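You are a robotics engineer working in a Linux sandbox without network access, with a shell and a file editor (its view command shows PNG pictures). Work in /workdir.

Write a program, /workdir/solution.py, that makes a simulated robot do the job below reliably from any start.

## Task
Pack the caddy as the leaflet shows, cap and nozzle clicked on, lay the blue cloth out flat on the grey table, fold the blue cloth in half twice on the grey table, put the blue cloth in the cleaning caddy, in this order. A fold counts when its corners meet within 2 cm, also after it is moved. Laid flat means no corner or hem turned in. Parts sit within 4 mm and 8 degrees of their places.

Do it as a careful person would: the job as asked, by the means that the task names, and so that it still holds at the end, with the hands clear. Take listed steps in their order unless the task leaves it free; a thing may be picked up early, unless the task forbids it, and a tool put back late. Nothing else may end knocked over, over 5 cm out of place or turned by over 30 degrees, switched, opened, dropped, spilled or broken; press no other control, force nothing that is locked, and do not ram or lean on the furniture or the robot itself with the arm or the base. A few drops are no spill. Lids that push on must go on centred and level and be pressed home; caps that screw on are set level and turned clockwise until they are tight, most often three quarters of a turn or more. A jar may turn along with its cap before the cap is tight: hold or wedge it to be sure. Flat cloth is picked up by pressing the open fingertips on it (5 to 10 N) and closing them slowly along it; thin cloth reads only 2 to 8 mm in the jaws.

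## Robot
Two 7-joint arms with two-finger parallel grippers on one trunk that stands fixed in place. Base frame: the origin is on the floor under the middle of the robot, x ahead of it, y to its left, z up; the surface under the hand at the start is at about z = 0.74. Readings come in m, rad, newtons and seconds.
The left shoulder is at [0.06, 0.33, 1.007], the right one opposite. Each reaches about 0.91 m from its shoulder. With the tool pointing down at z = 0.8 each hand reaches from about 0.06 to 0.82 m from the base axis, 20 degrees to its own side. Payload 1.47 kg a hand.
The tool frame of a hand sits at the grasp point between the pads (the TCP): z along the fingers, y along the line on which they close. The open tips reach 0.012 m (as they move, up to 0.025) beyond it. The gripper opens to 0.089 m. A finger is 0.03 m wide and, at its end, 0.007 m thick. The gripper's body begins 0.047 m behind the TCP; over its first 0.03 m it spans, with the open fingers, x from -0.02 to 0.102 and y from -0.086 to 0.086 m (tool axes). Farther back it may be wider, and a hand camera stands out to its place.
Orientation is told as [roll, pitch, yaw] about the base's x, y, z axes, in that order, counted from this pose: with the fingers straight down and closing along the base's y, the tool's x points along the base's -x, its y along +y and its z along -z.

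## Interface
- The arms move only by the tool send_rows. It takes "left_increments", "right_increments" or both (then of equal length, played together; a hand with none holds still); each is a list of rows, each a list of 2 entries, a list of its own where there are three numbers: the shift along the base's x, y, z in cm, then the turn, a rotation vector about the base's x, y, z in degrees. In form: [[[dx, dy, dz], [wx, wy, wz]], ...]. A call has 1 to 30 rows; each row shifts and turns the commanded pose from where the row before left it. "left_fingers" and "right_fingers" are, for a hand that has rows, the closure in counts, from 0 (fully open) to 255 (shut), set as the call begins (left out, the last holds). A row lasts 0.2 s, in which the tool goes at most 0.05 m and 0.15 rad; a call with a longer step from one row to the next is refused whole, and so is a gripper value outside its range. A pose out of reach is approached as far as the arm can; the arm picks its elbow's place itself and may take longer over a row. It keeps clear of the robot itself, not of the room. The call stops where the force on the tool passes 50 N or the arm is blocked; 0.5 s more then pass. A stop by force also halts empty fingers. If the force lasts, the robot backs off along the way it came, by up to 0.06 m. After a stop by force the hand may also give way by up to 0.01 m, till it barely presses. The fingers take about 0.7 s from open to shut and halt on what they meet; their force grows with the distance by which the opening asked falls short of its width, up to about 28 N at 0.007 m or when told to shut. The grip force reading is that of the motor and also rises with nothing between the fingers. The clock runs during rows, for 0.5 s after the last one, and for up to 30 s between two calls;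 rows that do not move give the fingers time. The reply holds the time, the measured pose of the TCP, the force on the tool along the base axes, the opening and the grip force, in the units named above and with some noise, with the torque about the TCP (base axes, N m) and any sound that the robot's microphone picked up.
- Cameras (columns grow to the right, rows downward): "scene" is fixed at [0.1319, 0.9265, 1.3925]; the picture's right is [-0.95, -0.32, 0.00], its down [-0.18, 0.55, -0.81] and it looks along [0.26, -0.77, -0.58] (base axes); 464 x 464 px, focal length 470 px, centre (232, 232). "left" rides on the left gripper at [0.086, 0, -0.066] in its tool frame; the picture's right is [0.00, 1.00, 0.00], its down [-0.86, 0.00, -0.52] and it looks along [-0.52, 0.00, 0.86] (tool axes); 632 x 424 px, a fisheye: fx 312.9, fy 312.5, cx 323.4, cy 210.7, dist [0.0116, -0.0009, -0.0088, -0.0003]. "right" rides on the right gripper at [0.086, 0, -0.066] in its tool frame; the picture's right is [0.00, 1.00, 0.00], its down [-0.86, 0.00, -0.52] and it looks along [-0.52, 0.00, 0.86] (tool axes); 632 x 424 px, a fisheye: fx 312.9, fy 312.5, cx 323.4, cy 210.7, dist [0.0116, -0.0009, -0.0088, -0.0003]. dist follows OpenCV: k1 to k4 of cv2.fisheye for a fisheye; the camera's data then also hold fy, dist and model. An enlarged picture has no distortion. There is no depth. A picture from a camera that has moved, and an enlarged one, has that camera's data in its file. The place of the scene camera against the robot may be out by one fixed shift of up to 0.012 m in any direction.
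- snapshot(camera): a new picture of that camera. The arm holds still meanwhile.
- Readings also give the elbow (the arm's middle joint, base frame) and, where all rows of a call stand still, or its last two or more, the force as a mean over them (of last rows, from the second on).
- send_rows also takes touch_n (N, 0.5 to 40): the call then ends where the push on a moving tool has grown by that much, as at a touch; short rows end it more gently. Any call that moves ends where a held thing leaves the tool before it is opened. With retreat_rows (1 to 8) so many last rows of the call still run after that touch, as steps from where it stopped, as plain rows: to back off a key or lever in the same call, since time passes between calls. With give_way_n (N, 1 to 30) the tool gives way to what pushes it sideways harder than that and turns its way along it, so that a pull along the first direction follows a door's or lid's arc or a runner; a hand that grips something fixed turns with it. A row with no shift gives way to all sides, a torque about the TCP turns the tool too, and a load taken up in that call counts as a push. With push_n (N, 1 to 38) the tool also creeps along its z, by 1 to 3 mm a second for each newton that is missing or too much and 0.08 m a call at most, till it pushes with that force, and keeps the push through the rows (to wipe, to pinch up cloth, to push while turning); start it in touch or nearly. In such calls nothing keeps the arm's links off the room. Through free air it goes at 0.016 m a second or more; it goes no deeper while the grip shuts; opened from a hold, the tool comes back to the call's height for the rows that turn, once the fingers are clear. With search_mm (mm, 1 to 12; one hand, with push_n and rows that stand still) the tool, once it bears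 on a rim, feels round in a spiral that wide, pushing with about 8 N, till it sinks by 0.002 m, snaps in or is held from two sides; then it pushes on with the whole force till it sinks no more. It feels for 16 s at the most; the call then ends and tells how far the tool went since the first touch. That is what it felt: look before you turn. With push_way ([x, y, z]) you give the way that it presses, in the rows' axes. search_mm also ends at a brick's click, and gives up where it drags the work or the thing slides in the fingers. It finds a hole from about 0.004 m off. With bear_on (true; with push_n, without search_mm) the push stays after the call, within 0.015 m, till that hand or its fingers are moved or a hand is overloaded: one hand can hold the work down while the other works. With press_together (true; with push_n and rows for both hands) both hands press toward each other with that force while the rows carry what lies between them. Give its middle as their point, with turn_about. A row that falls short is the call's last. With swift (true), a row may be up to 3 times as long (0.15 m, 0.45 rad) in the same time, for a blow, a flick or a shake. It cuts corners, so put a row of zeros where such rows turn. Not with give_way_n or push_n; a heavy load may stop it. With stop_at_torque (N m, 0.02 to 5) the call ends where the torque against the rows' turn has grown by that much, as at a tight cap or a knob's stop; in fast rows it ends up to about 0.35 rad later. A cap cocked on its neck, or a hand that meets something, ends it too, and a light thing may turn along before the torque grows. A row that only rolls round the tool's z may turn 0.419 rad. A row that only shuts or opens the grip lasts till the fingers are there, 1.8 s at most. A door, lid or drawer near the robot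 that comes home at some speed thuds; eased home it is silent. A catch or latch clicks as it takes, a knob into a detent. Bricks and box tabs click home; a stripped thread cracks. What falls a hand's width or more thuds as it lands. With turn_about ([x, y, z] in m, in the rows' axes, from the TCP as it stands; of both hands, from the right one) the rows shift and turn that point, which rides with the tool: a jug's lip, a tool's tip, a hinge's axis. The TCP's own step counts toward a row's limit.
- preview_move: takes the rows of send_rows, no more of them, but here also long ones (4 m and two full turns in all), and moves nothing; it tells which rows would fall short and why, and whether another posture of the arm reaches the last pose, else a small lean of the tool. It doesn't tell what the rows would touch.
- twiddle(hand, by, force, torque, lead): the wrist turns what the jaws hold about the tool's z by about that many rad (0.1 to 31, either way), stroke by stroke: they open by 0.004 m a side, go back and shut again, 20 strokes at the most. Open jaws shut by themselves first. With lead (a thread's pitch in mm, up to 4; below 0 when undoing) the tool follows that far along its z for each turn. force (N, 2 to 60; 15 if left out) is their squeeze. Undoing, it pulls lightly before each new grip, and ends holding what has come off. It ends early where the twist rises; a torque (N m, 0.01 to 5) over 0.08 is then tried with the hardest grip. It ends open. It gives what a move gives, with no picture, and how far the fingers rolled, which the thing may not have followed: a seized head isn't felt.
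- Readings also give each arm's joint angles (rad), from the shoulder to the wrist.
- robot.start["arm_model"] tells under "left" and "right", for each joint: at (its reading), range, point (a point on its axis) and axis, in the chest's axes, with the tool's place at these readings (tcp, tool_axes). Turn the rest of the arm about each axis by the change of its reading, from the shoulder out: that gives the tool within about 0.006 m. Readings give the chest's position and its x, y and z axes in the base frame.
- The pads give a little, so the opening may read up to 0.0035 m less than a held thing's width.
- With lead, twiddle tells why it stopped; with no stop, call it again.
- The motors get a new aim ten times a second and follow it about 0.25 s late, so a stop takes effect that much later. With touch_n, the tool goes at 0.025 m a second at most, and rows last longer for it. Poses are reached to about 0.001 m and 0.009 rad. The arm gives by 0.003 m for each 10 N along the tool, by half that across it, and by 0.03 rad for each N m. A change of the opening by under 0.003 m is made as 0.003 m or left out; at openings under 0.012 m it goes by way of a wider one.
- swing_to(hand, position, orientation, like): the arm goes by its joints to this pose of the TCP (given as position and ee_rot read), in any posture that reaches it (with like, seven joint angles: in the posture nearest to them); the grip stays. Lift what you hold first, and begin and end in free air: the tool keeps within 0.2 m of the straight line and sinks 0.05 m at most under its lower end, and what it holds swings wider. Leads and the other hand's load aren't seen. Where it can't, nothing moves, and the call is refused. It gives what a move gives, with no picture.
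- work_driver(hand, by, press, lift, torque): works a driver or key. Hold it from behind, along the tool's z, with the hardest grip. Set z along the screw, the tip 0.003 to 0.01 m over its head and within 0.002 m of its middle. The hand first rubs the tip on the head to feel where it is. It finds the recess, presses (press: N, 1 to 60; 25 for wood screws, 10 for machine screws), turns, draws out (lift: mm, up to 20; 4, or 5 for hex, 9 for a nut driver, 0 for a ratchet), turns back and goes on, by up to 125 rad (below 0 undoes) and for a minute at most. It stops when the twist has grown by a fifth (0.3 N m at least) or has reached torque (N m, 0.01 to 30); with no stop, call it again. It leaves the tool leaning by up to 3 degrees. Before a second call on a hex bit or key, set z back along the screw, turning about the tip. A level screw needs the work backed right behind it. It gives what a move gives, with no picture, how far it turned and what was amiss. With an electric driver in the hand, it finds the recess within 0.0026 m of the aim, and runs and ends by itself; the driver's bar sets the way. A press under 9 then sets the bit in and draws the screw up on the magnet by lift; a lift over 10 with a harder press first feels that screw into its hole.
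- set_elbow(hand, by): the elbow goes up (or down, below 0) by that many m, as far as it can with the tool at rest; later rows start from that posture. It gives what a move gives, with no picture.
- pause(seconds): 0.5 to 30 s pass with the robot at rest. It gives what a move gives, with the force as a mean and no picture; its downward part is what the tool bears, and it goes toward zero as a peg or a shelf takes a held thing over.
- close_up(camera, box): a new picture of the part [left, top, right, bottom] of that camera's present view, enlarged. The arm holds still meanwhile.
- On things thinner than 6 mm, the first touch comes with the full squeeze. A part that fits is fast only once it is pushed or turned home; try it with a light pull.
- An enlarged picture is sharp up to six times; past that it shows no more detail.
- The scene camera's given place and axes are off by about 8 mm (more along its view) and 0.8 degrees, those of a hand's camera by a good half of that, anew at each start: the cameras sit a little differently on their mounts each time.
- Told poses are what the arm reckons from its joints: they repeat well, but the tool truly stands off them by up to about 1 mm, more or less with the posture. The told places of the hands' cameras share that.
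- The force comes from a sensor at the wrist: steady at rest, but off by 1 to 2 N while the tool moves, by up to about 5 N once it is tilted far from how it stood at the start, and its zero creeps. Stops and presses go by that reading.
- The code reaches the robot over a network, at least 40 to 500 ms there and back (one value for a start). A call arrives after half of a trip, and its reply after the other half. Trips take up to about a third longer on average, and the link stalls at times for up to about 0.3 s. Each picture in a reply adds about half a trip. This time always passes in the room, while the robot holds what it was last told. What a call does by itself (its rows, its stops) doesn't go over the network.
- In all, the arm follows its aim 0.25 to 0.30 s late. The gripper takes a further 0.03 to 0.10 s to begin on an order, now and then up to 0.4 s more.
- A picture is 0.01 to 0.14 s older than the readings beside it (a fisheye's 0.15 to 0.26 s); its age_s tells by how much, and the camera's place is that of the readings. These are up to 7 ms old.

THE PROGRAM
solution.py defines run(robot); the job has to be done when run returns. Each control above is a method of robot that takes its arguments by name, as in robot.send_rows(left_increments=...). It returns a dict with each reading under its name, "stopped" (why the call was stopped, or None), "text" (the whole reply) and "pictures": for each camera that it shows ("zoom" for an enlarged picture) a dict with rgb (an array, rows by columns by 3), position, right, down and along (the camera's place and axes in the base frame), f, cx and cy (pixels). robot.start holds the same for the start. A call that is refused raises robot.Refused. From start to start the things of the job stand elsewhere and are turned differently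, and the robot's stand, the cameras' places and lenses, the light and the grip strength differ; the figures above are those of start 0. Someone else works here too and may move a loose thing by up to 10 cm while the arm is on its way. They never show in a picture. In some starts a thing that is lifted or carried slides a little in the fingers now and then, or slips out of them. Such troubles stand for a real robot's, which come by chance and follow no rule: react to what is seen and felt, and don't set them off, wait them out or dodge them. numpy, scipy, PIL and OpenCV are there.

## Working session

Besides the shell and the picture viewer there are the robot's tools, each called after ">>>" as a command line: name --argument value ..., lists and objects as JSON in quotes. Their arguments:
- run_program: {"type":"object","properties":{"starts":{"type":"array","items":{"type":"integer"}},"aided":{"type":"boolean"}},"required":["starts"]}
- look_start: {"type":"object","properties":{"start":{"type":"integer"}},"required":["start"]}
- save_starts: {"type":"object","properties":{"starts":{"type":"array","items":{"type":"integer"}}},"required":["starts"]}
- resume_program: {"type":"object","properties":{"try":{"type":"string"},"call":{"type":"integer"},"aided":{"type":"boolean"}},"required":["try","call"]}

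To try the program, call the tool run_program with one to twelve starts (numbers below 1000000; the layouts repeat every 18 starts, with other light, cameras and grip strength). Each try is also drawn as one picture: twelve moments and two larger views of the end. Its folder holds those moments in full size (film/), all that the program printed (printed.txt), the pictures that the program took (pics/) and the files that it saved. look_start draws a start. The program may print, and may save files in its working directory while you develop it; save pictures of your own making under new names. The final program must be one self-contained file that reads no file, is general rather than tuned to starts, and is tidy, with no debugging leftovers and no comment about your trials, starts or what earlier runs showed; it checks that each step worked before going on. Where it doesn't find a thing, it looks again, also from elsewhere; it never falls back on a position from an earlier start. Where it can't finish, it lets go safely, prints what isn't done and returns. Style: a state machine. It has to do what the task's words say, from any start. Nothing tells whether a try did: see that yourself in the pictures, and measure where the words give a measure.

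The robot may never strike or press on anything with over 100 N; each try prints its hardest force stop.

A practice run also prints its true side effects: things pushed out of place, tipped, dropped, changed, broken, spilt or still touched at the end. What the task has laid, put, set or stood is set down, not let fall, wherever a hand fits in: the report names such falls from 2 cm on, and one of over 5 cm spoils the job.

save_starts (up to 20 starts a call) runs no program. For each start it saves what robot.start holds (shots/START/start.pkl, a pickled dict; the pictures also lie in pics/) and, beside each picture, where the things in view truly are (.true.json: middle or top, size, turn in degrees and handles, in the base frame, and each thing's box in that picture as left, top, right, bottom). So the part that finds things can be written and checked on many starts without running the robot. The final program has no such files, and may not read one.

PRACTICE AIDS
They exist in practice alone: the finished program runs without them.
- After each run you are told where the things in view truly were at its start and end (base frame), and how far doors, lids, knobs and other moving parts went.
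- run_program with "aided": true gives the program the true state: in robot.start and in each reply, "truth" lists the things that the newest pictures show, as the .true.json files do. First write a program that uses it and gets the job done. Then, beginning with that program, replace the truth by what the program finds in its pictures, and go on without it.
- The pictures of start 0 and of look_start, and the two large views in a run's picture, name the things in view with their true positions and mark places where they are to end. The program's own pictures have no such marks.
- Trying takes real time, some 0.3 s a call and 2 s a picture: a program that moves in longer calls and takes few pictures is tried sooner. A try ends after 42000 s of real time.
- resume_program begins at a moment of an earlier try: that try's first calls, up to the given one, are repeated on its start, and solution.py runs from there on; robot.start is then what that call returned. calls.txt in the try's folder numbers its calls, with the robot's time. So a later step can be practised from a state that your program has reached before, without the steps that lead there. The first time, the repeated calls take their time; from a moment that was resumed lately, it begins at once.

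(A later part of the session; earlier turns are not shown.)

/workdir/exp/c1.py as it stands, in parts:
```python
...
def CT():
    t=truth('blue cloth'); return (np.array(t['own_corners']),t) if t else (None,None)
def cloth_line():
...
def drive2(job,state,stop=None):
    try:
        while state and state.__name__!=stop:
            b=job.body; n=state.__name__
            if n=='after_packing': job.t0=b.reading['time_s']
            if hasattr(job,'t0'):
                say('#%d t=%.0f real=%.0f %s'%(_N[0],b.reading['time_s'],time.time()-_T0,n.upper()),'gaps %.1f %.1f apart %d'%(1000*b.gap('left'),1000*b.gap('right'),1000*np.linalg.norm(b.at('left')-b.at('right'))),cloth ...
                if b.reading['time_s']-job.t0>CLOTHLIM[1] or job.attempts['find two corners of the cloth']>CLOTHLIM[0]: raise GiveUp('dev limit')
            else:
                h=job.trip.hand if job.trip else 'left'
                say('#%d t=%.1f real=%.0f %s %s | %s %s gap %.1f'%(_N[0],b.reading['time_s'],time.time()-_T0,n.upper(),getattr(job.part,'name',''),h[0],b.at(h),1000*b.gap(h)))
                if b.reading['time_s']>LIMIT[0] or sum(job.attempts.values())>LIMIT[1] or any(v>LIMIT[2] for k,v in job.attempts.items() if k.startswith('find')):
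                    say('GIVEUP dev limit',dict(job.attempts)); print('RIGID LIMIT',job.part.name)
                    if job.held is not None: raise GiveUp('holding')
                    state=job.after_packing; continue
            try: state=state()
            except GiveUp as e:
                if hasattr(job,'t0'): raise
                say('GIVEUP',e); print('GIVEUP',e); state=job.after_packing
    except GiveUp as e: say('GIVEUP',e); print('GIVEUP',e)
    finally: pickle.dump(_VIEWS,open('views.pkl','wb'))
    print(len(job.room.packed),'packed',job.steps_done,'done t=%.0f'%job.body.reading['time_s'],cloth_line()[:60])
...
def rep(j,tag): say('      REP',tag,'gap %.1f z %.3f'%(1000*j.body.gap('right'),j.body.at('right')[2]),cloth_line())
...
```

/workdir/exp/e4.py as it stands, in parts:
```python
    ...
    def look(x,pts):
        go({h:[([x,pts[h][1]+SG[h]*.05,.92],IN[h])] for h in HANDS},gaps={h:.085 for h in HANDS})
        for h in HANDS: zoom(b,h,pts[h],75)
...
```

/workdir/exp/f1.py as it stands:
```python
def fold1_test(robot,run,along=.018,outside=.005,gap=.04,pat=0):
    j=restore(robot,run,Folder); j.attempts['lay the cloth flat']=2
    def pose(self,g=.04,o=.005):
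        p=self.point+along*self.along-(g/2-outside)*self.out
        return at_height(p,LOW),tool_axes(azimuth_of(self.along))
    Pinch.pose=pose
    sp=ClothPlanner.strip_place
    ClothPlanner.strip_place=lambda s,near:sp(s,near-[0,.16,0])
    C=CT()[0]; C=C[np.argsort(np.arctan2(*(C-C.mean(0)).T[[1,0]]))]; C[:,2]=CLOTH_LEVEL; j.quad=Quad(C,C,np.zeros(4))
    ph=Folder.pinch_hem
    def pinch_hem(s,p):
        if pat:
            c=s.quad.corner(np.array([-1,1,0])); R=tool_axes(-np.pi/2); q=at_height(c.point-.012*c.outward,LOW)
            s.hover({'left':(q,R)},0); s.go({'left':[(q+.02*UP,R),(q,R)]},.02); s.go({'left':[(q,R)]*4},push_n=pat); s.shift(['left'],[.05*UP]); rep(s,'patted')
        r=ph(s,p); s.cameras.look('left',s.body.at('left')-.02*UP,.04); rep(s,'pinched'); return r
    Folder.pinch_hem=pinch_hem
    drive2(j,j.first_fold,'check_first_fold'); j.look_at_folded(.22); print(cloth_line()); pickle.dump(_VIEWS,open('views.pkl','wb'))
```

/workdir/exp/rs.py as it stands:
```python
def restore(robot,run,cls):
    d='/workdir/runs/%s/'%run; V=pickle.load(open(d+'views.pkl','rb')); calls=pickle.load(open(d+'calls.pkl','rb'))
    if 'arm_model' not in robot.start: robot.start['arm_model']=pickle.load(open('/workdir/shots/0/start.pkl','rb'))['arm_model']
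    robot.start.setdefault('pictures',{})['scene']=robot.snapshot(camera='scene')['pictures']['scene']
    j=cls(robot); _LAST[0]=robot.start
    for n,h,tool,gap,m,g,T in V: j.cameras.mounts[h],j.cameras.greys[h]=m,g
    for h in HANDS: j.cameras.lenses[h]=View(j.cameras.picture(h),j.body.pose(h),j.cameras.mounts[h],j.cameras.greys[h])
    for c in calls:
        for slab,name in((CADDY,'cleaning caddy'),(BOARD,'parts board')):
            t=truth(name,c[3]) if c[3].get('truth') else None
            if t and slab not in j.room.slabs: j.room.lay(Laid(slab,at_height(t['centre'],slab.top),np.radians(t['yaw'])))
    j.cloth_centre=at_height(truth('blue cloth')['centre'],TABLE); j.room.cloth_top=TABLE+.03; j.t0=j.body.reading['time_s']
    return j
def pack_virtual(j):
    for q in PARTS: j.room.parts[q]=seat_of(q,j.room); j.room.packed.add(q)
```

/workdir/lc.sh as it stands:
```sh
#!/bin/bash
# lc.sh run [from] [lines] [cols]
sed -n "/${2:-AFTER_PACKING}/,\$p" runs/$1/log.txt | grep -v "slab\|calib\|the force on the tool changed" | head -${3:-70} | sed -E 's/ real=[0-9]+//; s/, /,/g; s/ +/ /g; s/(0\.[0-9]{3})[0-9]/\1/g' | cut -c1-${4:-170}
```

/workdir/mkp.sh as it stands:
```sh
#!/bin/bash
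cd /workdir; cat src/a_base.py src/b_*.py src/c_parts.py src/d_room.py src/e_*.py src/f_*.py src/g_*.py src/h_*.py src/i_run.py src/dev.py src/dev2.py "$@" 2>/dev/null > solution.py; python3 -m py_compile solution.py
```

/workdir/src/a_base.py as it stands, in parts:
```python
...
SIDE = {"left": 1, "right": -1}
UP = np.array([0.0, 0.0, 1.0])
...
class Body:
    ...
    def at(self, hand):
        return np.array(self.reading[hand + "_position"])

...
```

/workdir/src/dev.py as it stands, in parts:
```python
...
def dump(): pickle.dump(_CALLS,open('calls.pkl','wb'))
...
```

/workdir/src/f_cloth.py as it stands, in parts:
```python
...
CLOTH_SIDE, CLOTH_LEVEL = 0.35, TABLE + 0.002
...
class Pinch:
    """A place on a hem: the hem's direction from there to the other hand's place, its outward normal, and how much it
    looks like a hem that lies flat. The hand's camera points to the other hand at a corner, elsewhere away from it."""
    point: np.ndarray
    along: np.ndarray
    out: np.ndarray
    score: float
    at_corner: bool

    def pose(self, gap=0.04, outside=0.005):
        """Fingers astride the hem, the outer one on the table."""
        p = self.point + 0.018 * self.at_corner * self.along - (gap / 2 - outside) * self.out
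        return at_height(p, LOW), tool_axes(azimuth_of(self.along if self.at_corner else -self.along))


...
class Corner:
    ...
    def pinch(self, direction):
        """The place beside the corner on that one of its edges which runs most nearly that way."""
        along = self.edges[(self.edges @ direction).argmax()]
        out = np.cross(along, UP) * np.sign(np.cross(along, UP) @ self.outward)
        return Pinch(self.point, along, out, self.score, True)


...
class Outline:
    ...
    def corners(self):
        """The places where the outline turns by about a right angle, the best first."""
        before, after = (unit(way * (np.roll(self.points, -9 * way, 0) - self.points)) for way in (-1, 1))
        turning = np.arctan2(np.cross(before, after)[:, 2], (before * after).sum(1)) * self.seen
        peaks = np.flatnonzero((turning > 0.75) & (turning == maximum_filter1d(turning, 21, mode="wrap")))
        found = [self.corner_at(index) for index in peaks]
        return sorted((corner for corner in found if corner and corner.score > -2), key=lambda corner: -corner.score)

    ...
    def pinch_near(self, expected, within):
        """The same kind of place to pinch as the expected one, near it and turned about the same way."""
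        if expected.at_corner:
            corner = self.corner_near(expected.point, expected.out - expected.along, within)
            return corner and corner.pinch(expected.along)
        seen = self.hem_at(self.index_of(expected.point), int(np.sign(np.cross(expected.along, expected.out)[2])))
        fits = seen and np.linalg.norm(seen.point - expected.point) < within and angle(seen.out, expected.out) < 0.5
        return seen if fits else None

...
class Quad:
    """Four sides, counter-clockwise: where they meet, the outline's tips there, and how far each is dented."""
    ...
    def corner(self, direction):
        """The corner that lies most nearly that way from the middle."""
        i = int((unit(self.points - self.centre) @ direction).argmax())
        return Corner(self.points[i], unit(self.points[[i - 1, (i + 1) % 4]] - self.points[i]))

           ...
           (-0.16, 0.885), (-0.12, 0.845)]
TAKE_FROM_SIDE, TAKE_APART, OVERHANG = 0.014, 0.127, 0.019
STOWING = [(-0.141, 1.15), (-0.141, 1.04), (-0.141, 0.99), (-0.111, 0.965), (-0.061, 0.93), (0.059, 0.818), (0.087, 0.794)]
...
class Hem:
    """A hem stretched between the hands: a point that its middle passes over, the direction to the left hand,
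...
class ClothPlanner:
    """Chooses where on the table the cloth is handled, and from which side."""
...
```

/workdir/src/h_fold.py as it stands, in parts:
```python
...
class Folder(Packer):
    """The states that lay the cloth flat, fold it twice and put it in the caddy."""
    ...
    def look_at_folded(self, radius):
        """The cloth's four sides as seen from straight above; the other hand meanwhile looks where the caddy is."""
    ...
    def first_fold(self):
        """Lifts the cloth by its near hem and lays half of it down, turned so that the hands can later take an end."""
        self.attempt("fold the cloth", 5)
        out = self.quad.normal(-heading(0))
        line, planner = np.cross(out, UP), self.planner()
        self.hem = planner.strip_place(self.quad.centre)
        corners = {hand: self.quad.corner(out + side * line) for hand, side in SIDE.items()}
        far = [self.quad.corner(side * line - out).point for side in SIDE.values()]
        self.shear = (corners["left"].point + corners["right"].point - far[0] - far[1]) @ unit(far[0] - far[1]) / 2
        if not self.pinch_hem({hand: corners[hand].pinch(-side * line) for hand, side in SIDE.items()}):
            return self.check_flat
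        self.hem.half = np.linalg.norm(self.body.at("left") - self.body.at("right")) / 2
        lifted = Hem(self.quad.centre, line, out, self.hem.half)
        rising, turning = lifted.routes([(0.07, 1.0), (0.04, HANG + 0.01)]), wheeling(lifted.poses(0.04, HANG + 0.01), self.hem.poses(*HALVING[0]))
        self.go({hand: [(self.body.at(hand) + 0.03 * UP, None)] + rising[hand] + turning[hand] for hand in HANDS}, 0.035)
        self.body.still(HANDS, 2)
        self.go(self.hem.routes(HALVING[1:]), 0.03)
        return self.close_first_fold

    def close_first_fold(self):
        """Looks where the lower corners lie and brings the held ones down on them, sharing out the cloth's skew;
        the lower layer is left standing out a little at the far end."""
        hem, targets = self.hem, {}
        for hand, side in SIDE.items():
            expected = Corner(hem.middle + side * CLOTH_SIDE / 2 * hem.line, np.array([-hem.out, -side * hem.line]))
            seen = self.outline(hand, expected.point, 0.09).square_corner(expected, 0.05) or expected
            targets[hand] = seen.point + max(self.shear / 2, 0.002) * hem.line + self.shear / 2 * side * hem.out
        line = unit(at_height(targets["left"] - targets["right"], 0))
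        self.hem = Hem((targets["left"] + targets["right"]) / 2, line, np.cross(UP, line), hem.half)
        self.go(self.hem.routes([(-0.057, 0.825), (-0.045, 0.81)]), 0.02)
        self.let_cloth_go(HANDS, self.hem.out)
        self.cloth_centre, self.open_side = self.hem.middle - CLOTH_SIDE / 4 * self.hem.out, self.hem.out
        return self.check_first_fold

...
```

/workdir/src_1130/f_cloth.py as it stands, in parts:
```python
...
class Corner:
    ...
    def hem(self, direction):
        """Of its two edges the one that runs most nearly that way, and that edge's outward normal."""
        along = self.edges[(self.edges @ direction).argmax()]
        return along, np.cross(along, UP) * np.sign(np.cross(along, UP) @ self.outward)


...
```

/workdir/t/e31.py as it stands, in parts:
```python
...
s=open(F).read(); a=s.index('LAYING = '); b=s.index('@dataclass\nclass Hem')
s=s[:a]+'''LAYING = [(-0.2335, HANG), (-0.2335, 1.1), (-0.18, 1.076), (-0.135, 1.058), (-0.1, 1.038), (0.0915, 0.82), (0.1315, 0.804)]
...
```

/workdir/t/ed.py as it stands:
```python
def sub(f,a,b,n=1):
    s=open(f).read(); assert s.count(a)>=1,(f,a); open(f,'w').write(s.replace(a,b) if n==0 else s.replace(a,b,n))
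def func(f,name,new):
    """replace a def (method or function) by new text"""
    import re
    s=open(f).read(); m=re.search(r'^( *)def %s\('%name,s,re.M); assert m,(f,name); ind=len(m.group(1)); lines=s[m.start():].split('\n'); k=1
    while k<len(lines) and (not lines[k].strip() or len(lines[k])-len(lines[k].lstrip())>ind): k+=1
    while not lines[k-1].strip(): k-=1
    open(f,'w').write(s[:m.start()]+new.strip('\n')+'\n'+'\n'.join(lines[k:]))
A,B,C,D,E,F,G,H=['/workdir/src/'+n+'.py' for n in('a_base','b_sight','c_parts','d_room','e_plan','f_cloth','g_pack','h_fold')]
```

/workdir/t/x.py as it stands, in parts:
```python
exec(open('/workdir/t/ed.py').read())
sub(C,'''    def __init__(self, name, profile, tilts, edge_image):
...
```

```bash
cd /workdir; for s in 0 1 2 3 4 5 7 8 9 10 13 14; do echo "== $s"; grep -E "choose|CHECK_FLAT|FIRST_FOLD|CHECK_SECOND|TAKE_FOLDED|STOW|FINISH|GIVEUP" runs/034_start$s/log.txt | grep -v CLOSE_FIRST | sed -E 's/ real=[0-9]+//; s/, /,/g; s/ +/ /g; s/gaps.*open/open/; s/ top [0-9.]+\/.*//' | cut -c1-165 | head -16; done
```

```text
== 0
 choose take_hem [('r','C2[ 2 -3] s0.53',''),('l','-- s0.67','P')] out -6 [430 -50] #15
 choose draw_clear [('r','C2[-1 -1] s0.92','')] out -6 [440 -80] #35
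 choose take_hem [('l','C3[-1 1] s0.71',''),('r','C2[ 1 -1] s0.89','')] out -6 [440 -80] #46
#56 t=112 CHECK_FLAT open 0.99 top 9 C [[279,122,1],[253,-221,1],[599,-273,1],[630,78,1]]
#59 t=117 FIRST_FOLD open 0.99 top 9 C [[279,122,1],[253,-221,1],[599,-273,1],[630,78,1]]
#72 t=143 CHECK_FIRST_FOLD open 0.50 top 23 MISS 16 11 [ 3 11 12] [ 9 -6 -2]
#87 t=173 CHECK_SECOND_FOLD open 0.27 top 20 SPREAD xy 12 3d 18 [[0,-6,0],[-1,6,14],[-3,-2,14],[5,2,4]] at [229 -72 741]
#98 t=195 TAKE_FOLDED open 0.25 top 33 SPREAD xy 12 3d 19 [[1,-6,0],[-2,6,15],[-4,-3,15],[5,3,4]] at [184 -58 741]
#106 t=207 STOW_FOLDED open 0.22 top 108 SPREAD xy 20 3d 23 [[3,-12,3],[-4,7,14],[-5,-2,18],[6,7,0]] at [226 -45 831]
#114 t=232 CHECK_STOWED open 0.23 top 45 SPREAD xy 41 3d 42 [[0,-4,11],[1,7,2],[18,8,0],[-18,-12,10]] at [ 591 -326 746]
#118 t=239 FINISH open 0.23 top 45 SPREAD xy 41 3d 42 [[0,-4,11],[1,7,2],[18,8,0],[-18,-12,10]] at [ 591 -326 746]
== 1
 choose draw_clear [('l','-- s0.68','P')] out 0 [430 60] #15
 choose draw_clear [('l','-- s0.85','P')] out 0 [430 60] #26
 choose take_hem [('l','C3[-1 0] s0.38',''),('r','C2[-2 0] s0.45','')] out 0 [460 80] #37
#47 t=107 CHECK_FLAT open 0.99 top 5 C [[283,267,1],[288,-78,1],[637,-91,1],[636,259,1]]
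#50 t=111 FIRST_FOLD open 0.99 top 5 C [[283,267,1],[288,-78,1],[637,-91,1],[636,259,1]]
#63 t=147 CHECK_FIRST_FOLD open 0.51 top 9 MISS 6 6 [ 6 0 -1] [ 3 -5 -2]
#78 t=179 CHECK_SECOND_FOLD open 0.27 top 19 SPREAD xy 8 3d 11 [[-4,1,2],[-1,1,11],[3,-3,9],[3,1,0]] at [286 -37 741]
#89 t=205 TAKE_FOLDED open 0.26 top 20 SPREAD xy 8 3d 11 [[-4,1,2],[-1,1,11],[3,-3,9],[3,1,0]] at [186 -14 741]
#97 t=217 STOW_FOLDED open 0.22 top 99 SPREAD xy 8 3d 14 [[-2,2,10],[-3,2,12],[0,-3,10],[5,0,0]] at [230 -3 828]
#105 t=244 CHECK_STOWED open 0.22 top 68 SPREAD xy 27 3d 27 [[-2,-2,10],[-3,5,2],[7,11,0],[-1,-15,2]] at [ 409 -163 772]
#107 t=247 FINISH open 0.22 top 68 SPREAD xy 27 3d 27 [[-2,-2,10],[-3,5,2],[7,11,0],[-1,-15,2]] at [ 409 -163 772]
== 2
 choose take_hem [('r','C2[0 1] s0.73',''),('l','-- s0.57','P')] out 0 [440 10] #15
 choose take_hem [('l','C2[-1 4] s0.74',''),('r','C1[1 2] s0.71','')] out 0 [460 30] #35
#45 t=92 CHECK_FLAT open 0.98 top 5 C [[281,-155,1],[636,-147,1],[637,204,1],[285,196,5]]
#48 t=96 FIRST_FOLD open 0.98 top 5 C [[281,-155,1],[636,-147,1],[637,204,1],[285,196,5]]
#61 t=126 CHECK_FIRST_FOLD open 0.52 top 16 MISS 6 16 [1 6 0] [ -5 -11 -11]
#76 t=156 CHECK_SECOND_FOLD open 0.27 top 23 SPREAD xy 17 3d 26 [[-3,1,19],[8,3,19],[-6,-8,0],[0,4,10]] at [246 -40 741]
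#91 t=182 TAKE_FOLDED open 0.26 top 22 SPREAD xy 15 3d 24 [[-5,1,17],[7,3,19],[-2,-9,0],[-1,4,10]] at [186 -21 741]
#99 t=194 STOW_FOLDED open 0.22 top 105 SPREAD xy 14 3d 19 [[-4,3,12],[2,2,7],[4,-10,0],[-2,4,7]] at [226 -5 834]
#107 t=221 CHECK_STOWED open 0.25 top 61 SPREAD xy 18 3d 18 [[3,5,5],[8,-1,0],[-7,-10,7],[-6,6,6]] at [ 588 -254 768]
#109 t=224 FINISH open 0.25 top 61 SPREAD xy 18 3d 18 [[3,5,5],[8,-1,0],[-7,-10,7],[-6,6,6]] at [ 588 -254 768]
== 3
 choose take_hem [('r','C2[1 0] s0.83',''),('l','-- s0.38','P')] out 0 [430 -15] #15
 choose take_hem [('l','C2[0 0] s0.80',''),('r','C1[3 0] s0.57','')] out 6 [460 -40] #35
#45 t=101 CHECK_FLAT open 1.00 top 12 C [[300,-242,1],[650,-197,1],[615,151,1],[270,105,12]]
#48 t=106 FIRST_FOLD open 1.00 top 12 C [[300,-242,1],[650,-197,1],[615,151,1],[270,105,12]]
#61 t=133 CHECK_FIRST_FOLD open 0.50 top 24 MISS 8 32 [1 8 0] [-27 -9 -15]
#76 t=164 CHECK_SECOND_FOLD open 0.28 top 29 SPREAD xy 34 3d 36 [[-17,10,11],[5,0,7],[-3,-6,0],[15,-4,2]] at [263 -46 741]
 choose take_hem [('r','C0[-1 1] s0.13',''),('l','-- s0.76','P')] out 0 [430 -15] #84
 choose take_hem [('r','-- s0.63',''),('l','-- s0.41','P')] out -180 [460 -15] #99
 choose take_hem [('r','C0[1 0] s0.50',''),('l','-- s0.88','P')] out 0 [430 -15] #114
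GIVEUP dev limit
== 4
 choose take_hem [('r','C2[0 0] s0.20',''),('l','-- s0.53','P')] out -12 [430 80] #29
 choose take_hem [('r','C2[ 0 -1] s0.61',''),('l','-- s0.91','P')] out -12 [430 80] #49
 choose take_hem [('l','C1[0 0] s0.13',''),('r','C2[4 0] s0.26','')] out 168 [480 70] #69
GIVEUP dev limit
== 5
 choose take_hem [('l','C3[-2 2] s0.63',''),('r','C2[1 0] s0.82','')] out -12 [470 30] #15
#25 t=60 CHECK_FLAT open 0.98 top 6 C [[331,250,1],[267,-88,1],[602,-177,1],[675,166,1]]
#28 t=66 FIRST_FOLD open 0.98 top 6 C [[331,250,1],[267,-88,1],[602,-177,1],[675,166,1]]
#41 t=101 CHECK_FIRST_FOLD open 0.52 top 9 MISS 7 8 [ 7 0 -1] [ 7 -4 -2]
#56 t=134 CHECK_SECOND_FOLD open 0.27 top 19 SPREAD xy 8 3d 13 [[-5,-1,2],[-2,3,12],[3,0,12],[4,-1,0]] at [290 -48 741]
#67 t=160 TAKE_FOLDED open 0.26 top 19 SPREAD xy 8 3d 13 [[-4,-1,2],[-1,3,12],[2,0,12],[4,-1,0]] at [186 -23 741]
#75 t=173 STOW_FOLDED open 0.22 top 100 SPREAD xy 7 3d 14 [[-2,-1,10],[-2,3,12],[-1,0,11],[4,-1,0]] at [228 -8 829]
#82 t=197 CHECK_STOWED open 0.27 top 21 SPREAD xy 6 3d 13 [[3,-2,2],[-1,-2,11],[-1,3,13],[0,1,0]] at [ 552 -443 746]
#84 t=202 FINISH open 0.27 top 21 SPREAD xy 6 3d 13 [[3,-2,2],[-1,-2,11],[-1,3,13],[0,1,0]] at [ 552 -443 746]
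== 7
 choose take_hem [('l','C3[1 1] s0.72',''),('r','C2[ 3 -1] s0.78','')] out 0 [460 0] #15
#25 t=57 CHECK_FLAT open 0.98 top 11 C [[282,190,1],[286,-154,1],[633,-171,1],[630,173,11]]
#28 t=62 FIRST_FOLD open 0.98 top 11 C [[282,190,1],[286,-154,1],[633,-171,1],[630,173,11]]
#41 t=94 CHECK_FIRST_FOLD open 0.51 top 9 MISS 9 8 [ 9 -2 -2] [ 8 -2 -2]
#56 t=130 CHECK_SECOND_FOLD open 0.26 top 19 SPREAD xy 10 3d 16 [[-4,-2,2],[0,2,10],[-2,3,13],[6,-4,0]] at [283 -36 741]
#67 t=156 TAKE_FOLDED open 0.24 top 31 SPREAD xy 11 3d 17 [[-3,-3,3],[0,3,11],[-2,4,13],[6,-4,0]] at [186 -8 740]
#75 t=171 STOW_FOLDED open 0.21 top 102 SPREAD xy 10 3d 17 [[-2,-2,10],[-1,3,10],[-3,3,14],[5,-4,0]] at [228 7 829]
#83 t=201 CHECK_STOWED open 0.27 top 47 SPREAD xy 27 3d 29 [[1,3,6],[5,1,2],[11,0,0],[-16,-5,11]] at [ 581 -537 746]
#85 t=208 FINISH open 0.27 top 47 SPREAD xy 27 3d 29 [[1,3,6],[5,1,2],[11,0,0],[-16,-5,11]] at [ 581 -537 746]
== 8
 choose take_hem [('l','C3[-2 0] s0.62',''),('r','C2[3 2] s0.80','')] out -24 [470 10] #31
#41 t=99 CHECK_FLAT open 0.95 top 34 C [[381,222,1],[233,-93,1],[546,-226,1],[679,102,2]]
 choose draw_clear [('r','C2[2 1] s0.66','')] out -24 [470 10] #49
 choose take_hem [('l','C0[-2 -1] s0.78',''),('r','C3[4 2] s0.64','')] out -18 [460 -15] #60
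GIVEUP dev limit
== 9
 choose take_hem [('l','C3[1 0] s0.71',''),('r','C2[1 0] s0.75','')] out 0 [460 -15] #15
#25 t=49 CHECK_FLAT open 0.98 top 9 C [[279,169,1],[289,-173,1],[636,-189,1],[630,161,1]]
#28 t=53 FIRST_FOLD open 0.98 top 9 C [[279,169,1],[289,-173,1],[636,-189,1],[630,161,1]]
#41 t=79 CHECK_FIRST_FOLD open 0.51 top 10 MISS 4 11 [ 4 0 -1] [ 9 -6 -2]
#56 t=108 CHECK_SECOND_FOLD open 0.27 top 20 SPREAD xy 9 3d 18 [[-1,-4,2],[1,3,9],[-3,5,16],[3,-3,0]] at [272 -29 741]
#67 t=130 TAKE_FOLDED open 0.25 top 32 SPREAD xy 10 3d 18 [[0,-4,2],[0,3,8],[-3,5,15],[3,-3,0]] at [185 -35 741]
#75 t=141 STOW_FOLDED open 0.22 top 105 SPREAD xy 11 3d 16 [[1,-5,5],[-1,3,7],[-4,5,12],[4,-4,0]] at [226 -16 834]
#83 t=167 CHECK_STOWED open 0.25 top 47 SPREAD xy 18 3d 18 [[-1,-1,0],[1,3,0],[5,6,0],[-6,-9,1]] at [ 627 -346 755]
#87 t=174 FINISH open 0.25 top 47 SPREAD xy 18 3d 18 [[-1,-1,0],[1,3,0],[5,6,0],[-6,-9,1]] at [ 627 -346 755]
== 10
 choose take_hem [('l','C3[0 0] s0.55',''),('r','C2[ 2 -2] s0.49','')] out -12 [460 -85] #15
#30 t=63 CHECK_FLAT open 0.98 top 12 C [[323,134,1],[258,-202,1],[595,-290,1],[661,47,12]]
#33 t=69 FIRST_FOLD open 0.98 top 12 C [[323,134,1],[258,-202,1],[595,-290,1],[661,47,12]]
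#46 t=98 CHECK_FIRST_FOLD open 0.51 top 18 MISS 9 9 [2 9 0] [ 1 -9 -2]
#61 t=129 CHECK_SECOND_FOLD open 0.26 top 24 SPREAD xy 13 3d 17 [[-3,-3,0],[1,1,12],[4,-5,10],[-1,8,0]] at [272 -60 741]
#74 t=156 TAKE_FOLDED open 0.26 top 24 SPREAD xy 12 3d 23 [[-2,-4,2],[0,1,23],[3,-5,20],[0,7,0]] at [186 -45 738]
#82 t=169 STOW_FOLDED open 0.22 top 96 SPREAD xy 17 3d 18 [[-2,-2,6],[-2,0,7],[1,-7,7],[3,10,0]] at [230 -34 830]
#90 t=193 CHECK_STOWED open 0.26 top 23 SPREAD xy 10 3d 18 [[2,-3,2],[-1,0,16],[3,5,15],[-5,-2,0]] at [ 542 -631 746]
#94 t=200 FINISH open 0.26 top 23 SPREAD xy 10 3d 18 [[2,-3,2],[-1,0,16],[3,5,15],[-5,-2,0]] at [ 542 -631 746]
== 13
 choose take_hem [('l','C3[-1 0] s0.85',''),('r','C2[ 1 -1] s0.77','')] out 0 [460 0] #31
#41 t=104 CHECK_FLAT open 0.96 top 43 C [[286,184,1],[284,-161,1],[633,-176,1],[615,178,1]]
 choose take_hem [('l','C1[1 1] s0.61',''),('r','C2[1 0] s0.81','')] out -180 [470 0] #49
#59 t=147 CHECK_FLAT open 0.96 top 41 C [[641,183,1],[312,177,1],[297,-175,1],[645,-171,2]]
#62 t=151 FIRST_FOLD open 0.96 top 41 C [[641,183,1],[312,177,1],[297,-175,1],[645,-171,2]]
#75 t=181 CHECK_FIRST_FOLD open 0.52 top 17 MISS 18 12 [ 4 18 1] [-13 0 0]
#90 t=212 CHECK_SECOND_FOLD open 0.27 top 24 SPREAD xy 25 3d 26 [[-9,-6,0],[-5,13,0],[2,-3,10],[13,-5,8]] at [237 -32 741]
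#105 t=240 TAKE_FOLDED open 0.26 top 25 SPREAD xy 22 3d 23 [[-5,-7,0],[-6,12,1],[1,-1,10],[11,-3,8]] at [188 -16 741]
#113 t=253 STOW_FOLDED open 0.21 top 100 SPREAD xy 18 3d 20 [[-3,-6,7],[-4,12,9],[1,-1,6],[6,-4,0]] at [228 -1 832]
#121 t=280 CHECK_STOWED open 0.25 top 53 SPREAD xy 28 3d 28 [[-1,-3,7],[-15,-1,5],[2,2,1],[13,1,0]] at [ 503 -198 746]
GIVEUP dev limit
== 14
 choose take_hem [('l','C3[-1 0] s0.53',''),('r','C2[0 0] s0.71','')] out 12 [460 40] #29
#39 t=113 CHECK_FLAT open 0.37 top 42 C [[216,256,33],[381,181,1],[221,233,36],[546,251,6]]
 choose draw_clear [('l','C0[-13 -9] s0.37','')] out 6 [450 40] #50
 choose take_hem [('r','-- s-0.40',''),('l','-- s0.72','P')] out -168 [430 30] #63
GIVEUP dev limit
```

```bash
cd /workdir; rm -rf src_1600; cp -r src src_1600; cat > t/e43.py <<'EOF'
exec(open('/workdir/t/ed.py').read())
sub(F,'''    score: float
    at_corner: bool

    def pose(self, gap=0.04, outside=0.005):
        """Fingers astride the hem, the outer one on the table."""
        p = self.point + 0.018 * self.at_corner * self.along''','''    score: float
    at_corner: bool
    inset: float = 0.018

    def pose(self, gap=0.04, outside=0.005):
        """Fingers astride the hem, the outer one on the table; the inset keeps them a little way from a corner."""
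        p = self.point + self.inset * self.at_corner * self.along''')
sub(F,"return corner and corner.pinch(expected.along)","return corner and replace(corner.pinch(expected.along), inset=expected.inset)")
sub(H,'''        if not self.pinch_hem({hand: corners[hand].pinch(-side * line) for hand, side in SIDE.items()}):
            return self.check_flat
''','''        self.pinches = {hand: corners[hand].pinch(-side * line) for hand, side in SIDE.items()}
        self.pinches["left" if self.shear < 0 else "right"].inset = LIMP_INSET
        if not self.pinch_hem(self.pinches):
            return self.check_flat
''')
sub(H,'''        self.hem = Hem((targets["left"] + targets["right"]) / 2, line, np.cross(UP, line), hem.half)
''','''        middle = sum(targets[hand] - side * self.pinches[hand].inset * line for hand, side in SIDE.items()) / 2
        self.hem = Hem(middle, line, np.cross(UP, line), hem.half)
''')
sub(F,"TAKE_FROM_SIDE, TAKE_APART, OVERHANG = 0.014, 0.127, 0.019","LIMP_INSET, TAKE_FROM_SIDE, TAKE_APART, OVERHANG = 0.03, 0.014, 0.127, 0.019")
EOF
python t/e43.py
cat > exp/f2.py <<'EOF'
def fold1_test(robot,run,inset=.03,dy=.16,stop='check_first_fold'):
    global LIMP_INSET
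    LIMP_INSET=inset
    j=restore(robot,run,Folder); j.attempts['lay the cloth flat']=2
    sp=ClothPlanner.strip_place
    ClothPlanner.strip_place=lambda s,near:sp(s,near-[0,dy,0])
    C=CT()[0]; C=C[np.argsort(np.arctan2(*(C-C.mean(0)).T[[1,0]]))]; C[:,2]=CLOTH_LEVEL; j.quad=Quad(C,C,np.zeros(4))
    ph=Folder.pinch_hem
    def pinch_hem(s,p):
        r=ph(s,p); s.cameras.look('left',s.body.at('left')-.02*UP,.04); rep(s,'pinched shear %.1f'%(1000*s.shear)); return r
    Folder.pinch_hem=pinch_hem
    drive2(j,j.first_fold,stop); j.look_at_folded(.22); print(cloth_line()); pickle.dump(_VIEWS,open('views.pkl','wb'))
EOF
echo "def experiment(robot): fold1_test(robot,'034_start3',stop='push_to_edge')" > exp/f2a.py
./mkp.sh exp/c1.py exp/rs.py exp/f2.py exp/f2a.py; ./lc.sh 041_start3 FIRST_FOLD 30; ./lc.sh 034_start3 "#48 " 24
```

```text
#2 t=106 FIRST_FOLD gaps 88.4 88.4 apart 415 open 1.00 top 12 C [[300,-242,1],[650,-197,1],[615,151,1],[270,105,12]]
 strip [ 0.439 -0.086 0.74 ] turn 69
 holds [('l',88.4,1.1384)]
 holds [('r',88.4,1.0586)]
 pinch left C3[-2 6] s-0.47 #4
 pinch right C0[-1 1] s0.66 #5
 holds [('l',2.9,0.766)]
 holds [('r',2.9,0.766)]
 REP pinched gap 2.9 z 0.766 open 0.94 top 20 C [[317,-228,1],[635,-191,1],[593,159,1],[284,99,5]]
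#12 t=133 CLOSE_FIRST_FOLD gaps 2.9 2.9 apart 285 open 0.56 top 99 C [[605,-115,80],[553,-230,10],[232,-101,6],[297,3,85]]
 square C2[-1 -1] s0.51 #13
 square C1[ 0 -6] s0.38 #14
 quad len [176 354 179 361] dents [2 5 8 2] tips [ 5 7 10 5] ['--','C2[-4 -1]','C0[11 -3]','--'] #19
#48 t=106 FIRST_FOLD gaps 88.4 88.4 apart 415 open 1.00 top 12 C [[300,-242,1],[650,-197,1],[615,151,1],[270,105,12]]
 strip [ 0.469 -0.032 0.74 ] turn 72
 holds [('l',88.4,1.1383)]
 holds [('r',88.4,1.0586)]
 pinch left C3[-2 6] s-0.53 #50
 pinch right C0[-1 1] s0.27 #51
 holds [('l',2.9,0.766)]
 holds [('r',2.9,0.766)]
#57 t=129 CLOSE_FIRST_FOLD gaps 2.9 2.9 apart 311 open 0.52 top 96 C [[637,-53,80],[605,-120,10],[275,-61,5],[338,45,97]]
 square C2[-1 -1] s0.75 #58
 square C1[ 2 -5] s0.54 #59
#61 t=133 CHECK_FIRST_FOLD gaps 50.8 50.4 apart 311 open 0.50 top 24 MISS 8 32 [1 8 0] [-27 -9 -15]
 quad len [180 343 172 364] dents [ 1 25 3 2] tips [ 6 4 29 5] ['--','C2[ 2 -2]','C0[ -4 -19]','--'] #64
#64 t=139 SECOND_FOLD gaps 88.8 88.4 apart 443 open 0.50 top 24 MISS 8 32 [1 8 0] [-27 -9 -15]
 holds [('l',3.2,0.766),('r',1.6,0.765)]
#71 t=156 CLOSE_SECOND_FOLD gaps 3.2 1.6 apart 126 open 0.47 top 30 MISS 39 32 [-38 -2 10] [-28 -8 -15]
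 square C2[ 0 -2] s0.43 #73
#76 t=164 CHECK_SECOND_FOLD gaps 30.0 29.6 apart 248 open 0.28 top 29 SPREAD xy 34 3d 36 [[-17,10,11],[5,0,7],[-3,-6,0],[15,-4,2]] at [263 -46 741]
 quad len [175 179 203 194] dents [ 1 17 10 2] tips [ 1 16 11 13] ['--','--','C0[-11 -6]','--'] #79
#79 t=170 FIND_CORNERS gaps 88.8 88.8 apart 435 open 0.28 top 29 SPREAD xy 34 3d 36 [[-17,10,11],[5,0,7],[-3,-6,0],[15,-4,2]] at [263 -46 741]
 choose take_hem [('r','C0[-1 1] s0.13',''),('l','-- s0.76','P')] out 0 [430 -15] #84 top 0.44/1 -- --; 0.43/1 -- --; 0.43/1 -- --;
#84 t=175 TAKE_HEM gaps 88.8 88.8 apart 299 open 0.28 top 29 SPREAD xy 34 3d 36 [[-17,10,11],[5,0,7],[-3,-6,0],[15,-4,2]] at [263 -46 741]
 holds [('r',88.8,1.0454)]
 pinch right C0[-3 0] s-0.33 #86
```

>>> resume_program --try "034_start3" --call 48 --aided true

```text
start 3: the program ran to its end; ended at 171 s after 38 calls; force stops 0; side effects: none; picture: runs/043_start3/film.png
truly, at the start (base frame, m): cleaning caddy middle [0.467, -0.447, 0.755], turned 127.0 degrees; screen spray middle [0.473, 0.212, 0.811], turned 85.0 degrees; keyboard brush middle [0.42, 0.249, 0.802], turned -102.0 degrees; air blower middle [0.56, 0.236, 0.805], turned -67.0 degrees; spray cap middle [0.302, 0.248, 0.773], turned 34.0 degrees; blower nozzle middle [0.343, 0.19, 0.746], turned -178.0 degrees; blue cloth middle [0.359, -0.024, 0.76], its own corners [[0.404, 0.068, 0.741], [0.307, 0.009, 0.741], [0.276, -0.135, 0.741], [0.471, -0.032, 0.741]], 25% lying open; grey table top [0.595, -0.085, 0.74], turned 90.0 degrees; cleaning caddy top [0.496, -0.425, 0.745], turned 127.0 degrees; parts board middle [0.42, 0.249, 0.753], turned -102.0 degrees
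truly, at the end (base frame, m): cleaning caddy middle [0.467, -0.447, 0.755], turned 127.0 degrees; screen spray middle [0.473, 0.212, 0.811], turned 85.0 degrees; keyboard brush middle [0.42, 0.249, 0.802], turned -102.0 degrees; air blower middle [0.56, 0.236, 0.805], turned -67.0 degrees; spray cap middle [0.302, 0.248, 0.773], turned 34.0 degrees; blower nozzle middle [0.343, 0.19, 0.746], turned -178.0 degrees; blue cloth middle [0.357, -0.053, 0.746], its own corners [[0.244, -0.111, 0.743], [0.412, -0.066, 0.761], [0.239, -0.091, 0.742], [0.25, -0.103, 0.742]], 27% lying open; grey table top [0.595, -0.085, 0.74], turned 90.0 degrees; cleaning caddy top [0.496, -0.425, 0.745], turned 127.0 degrees
0 packed 4 done t=168 open 0.27 top 24 C [[244, -111, 3], [412, -66, 21], [239, -9
open 0.27 top 24 C [[244, -111, 3], [412, -66, 21], [239, -91, 2], [250, -103, 2]]
```

```bash
cd /workdir; ./lc.sh 043_start3 FIRST_FOLD 30; ls runs/043_start3/pics; cat t/vs.py t/tl.py; python t/tl.py 3 520 043_start3:9
```

```text
#2 t=106 FIRST_FOLD gaps 88.4 88.4 apart 415 open 1.00 top 12 C [[300,-242,1],[650,-197,1],[615,151,1],[270,105,12]]
 strip [ 0.439 -0.086 0.74 ] turn 69
 holds [('l',88.4,1.1384)]
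 holds [('r',88.4,1.0586)]
 pinch left C3[-2 6] s-0.40 #4
 pinch right C0[-1 1] s0.28 #5
 holds [('l',2.9,0.766)]
 holds [('r',2.9,0.766)]
 REP pinched shear -10.5 gap 2.9 z 0.766 open 0.93 top 21 C [[316,-231,1],[633,-195,1],[595,154,1],[283,95,5]]
#12 t=128 CLOSE_FIRST_FOLD gaps 2.9 2.9 apart 300 open 0.51 top 99 C [[603,-115,79],[560,-172,10],[238,-93,5],[295,4,84]]
 square C2[-2 -1] s0.66 #13
 square None #14
#16 t=132 CHECK_FIRST_FOLD gaps 50.8 50.4 apart 299 open 0.50 top 22 MISS 43 17 [-8 43 1] [-13 12 -2]
 quad len [181 351 170 354] dents [1 9 2 7] tips [ 8 11 10 10] ['--','C2[ 0 -8]','C0[-2 -2]','--'] #19
#19 t=138 SECOND_FOLD gaps 88.8 88.4 apart 371 open 0.50 top 22 MISS 43 17 [-8 43 1] [-13 12 -2]
 holds [('l',11.2,0.767),('r',11.6,0.766)]
#26 t=153 CLOSE_SECOND_FOLD gaps 11.2 11.6 apart 125 open 0.46 top 29 MISS 36 17 [19 31 1] [-12 12 -2]
 square C2[-2 -7] s-0.88 #28
#31 t=162 CHECK_SECOND_FOLD gaps 30.0 29.6 apart 247 open 0.27 top 24 C [[244,-111,3],[412,-66,21],[239,-91,2],[250,-103,2]]
 quad len [177 184 183 183] dents [2 9 1 1] tips [ 1 4 10 4] ['--','--','C0[-8 4]','--'] #34
 quad len [175 184 183 183] dents [2 9 1 1] tips [ 2 3 10 4] ['--','--','C0[-8 4]','--'] #37
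065_right.json
065_right.png
066_scene.json
066_scene.png
067_left.json
067_left.png
068_right.json
068_right.png
070_zoom.json
070_zoom.png
071_zoom.json
071_zoom.png
076_zoom.json
076_zoom.png
081_zoom.json
081_zoom.png
082_zoom.json
082_zoom.png
088_zoom.json
088_zoom.png
089_right.json
089_right.png
091_zoom.json
091_zoom.png
100_zoom.json
100_zoom.png
106_zoom.json
106_zoom.png
107_right.json
107_right.png
110_zoom.json
110_zoom.png
111_right.json
111_right.png
exec(open('/workdir/t/ld.py').read())
# vs.py cols size run:n,n ...
cols,size=int(sys.argv[1]),int(sys.argv[2]); ims=[]
for a in sys.argv[3:]:
    run,ns=a.split(':'); V=views(run); keys=sorted(V)
    for n in ns.split(','):
        n=int(n); n=keys[n] if n<0 else n
        if n not in V: print('no',n,keys); continue
        v,T=V[n]; im=plain(v,size); k=size/max(v.size)
        for i,c in enumerate(T.get('blue cloth',{}).get('own_corners',[])):
            q=v.pixels(c)*k; cv2.circle(im,(int(q[0]),int(q[1])),2,(0,0,255),-1); cv2.putText(im,str(i),(int(q[0])+3,int(q[1])-3),0,.4,(0,255,255))
        ims.append(label(im,run[4:].replace('start','')+':%d'%n))
tile(ims,cols)
import sys,glob,cv2,numpy as np,os
# tl.py cols size run:skip[:end] ... : tiles the last zoom pictures of runs
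cols,size=int(sys.argv[1]),int(sys.argv[2]); ims=[]
for a in sys.argv[3:]:
    run,n=a.split(':'); fs=sorted(glob.glob(f'/workdir/runs/{run}/pics/*.png'),key=lambda f:int(os.path.basename(f).split('_')[0]))
    for f in [fs[int(k)] for k in n.split(',')] if ',' in n else fs[-int(n):]:
        im=cv2.imread(f); k=size/max(im.shape[:2]); im=cv2.resize(im,None,fx=k,fy=k,interpolation=cv2.INTER_AREA); im=cv2.copyMakeBorder(im,0,size-im.shape[0],0,size-im.shape[1],0)
        cv2.putText(im,run[:3]+' '+os.path.basename(f)[:3],(3,14),0,.5,(255,255,255),1); ims.append(im)
ims+=[0*ims[0]]*(-len(ims)%cols); cv2.imwrite('/workdir/v/a.png',np.vstack([np.hstack(ims[i:i+cols]) for i in range(0,len(ims),cols)]))
```

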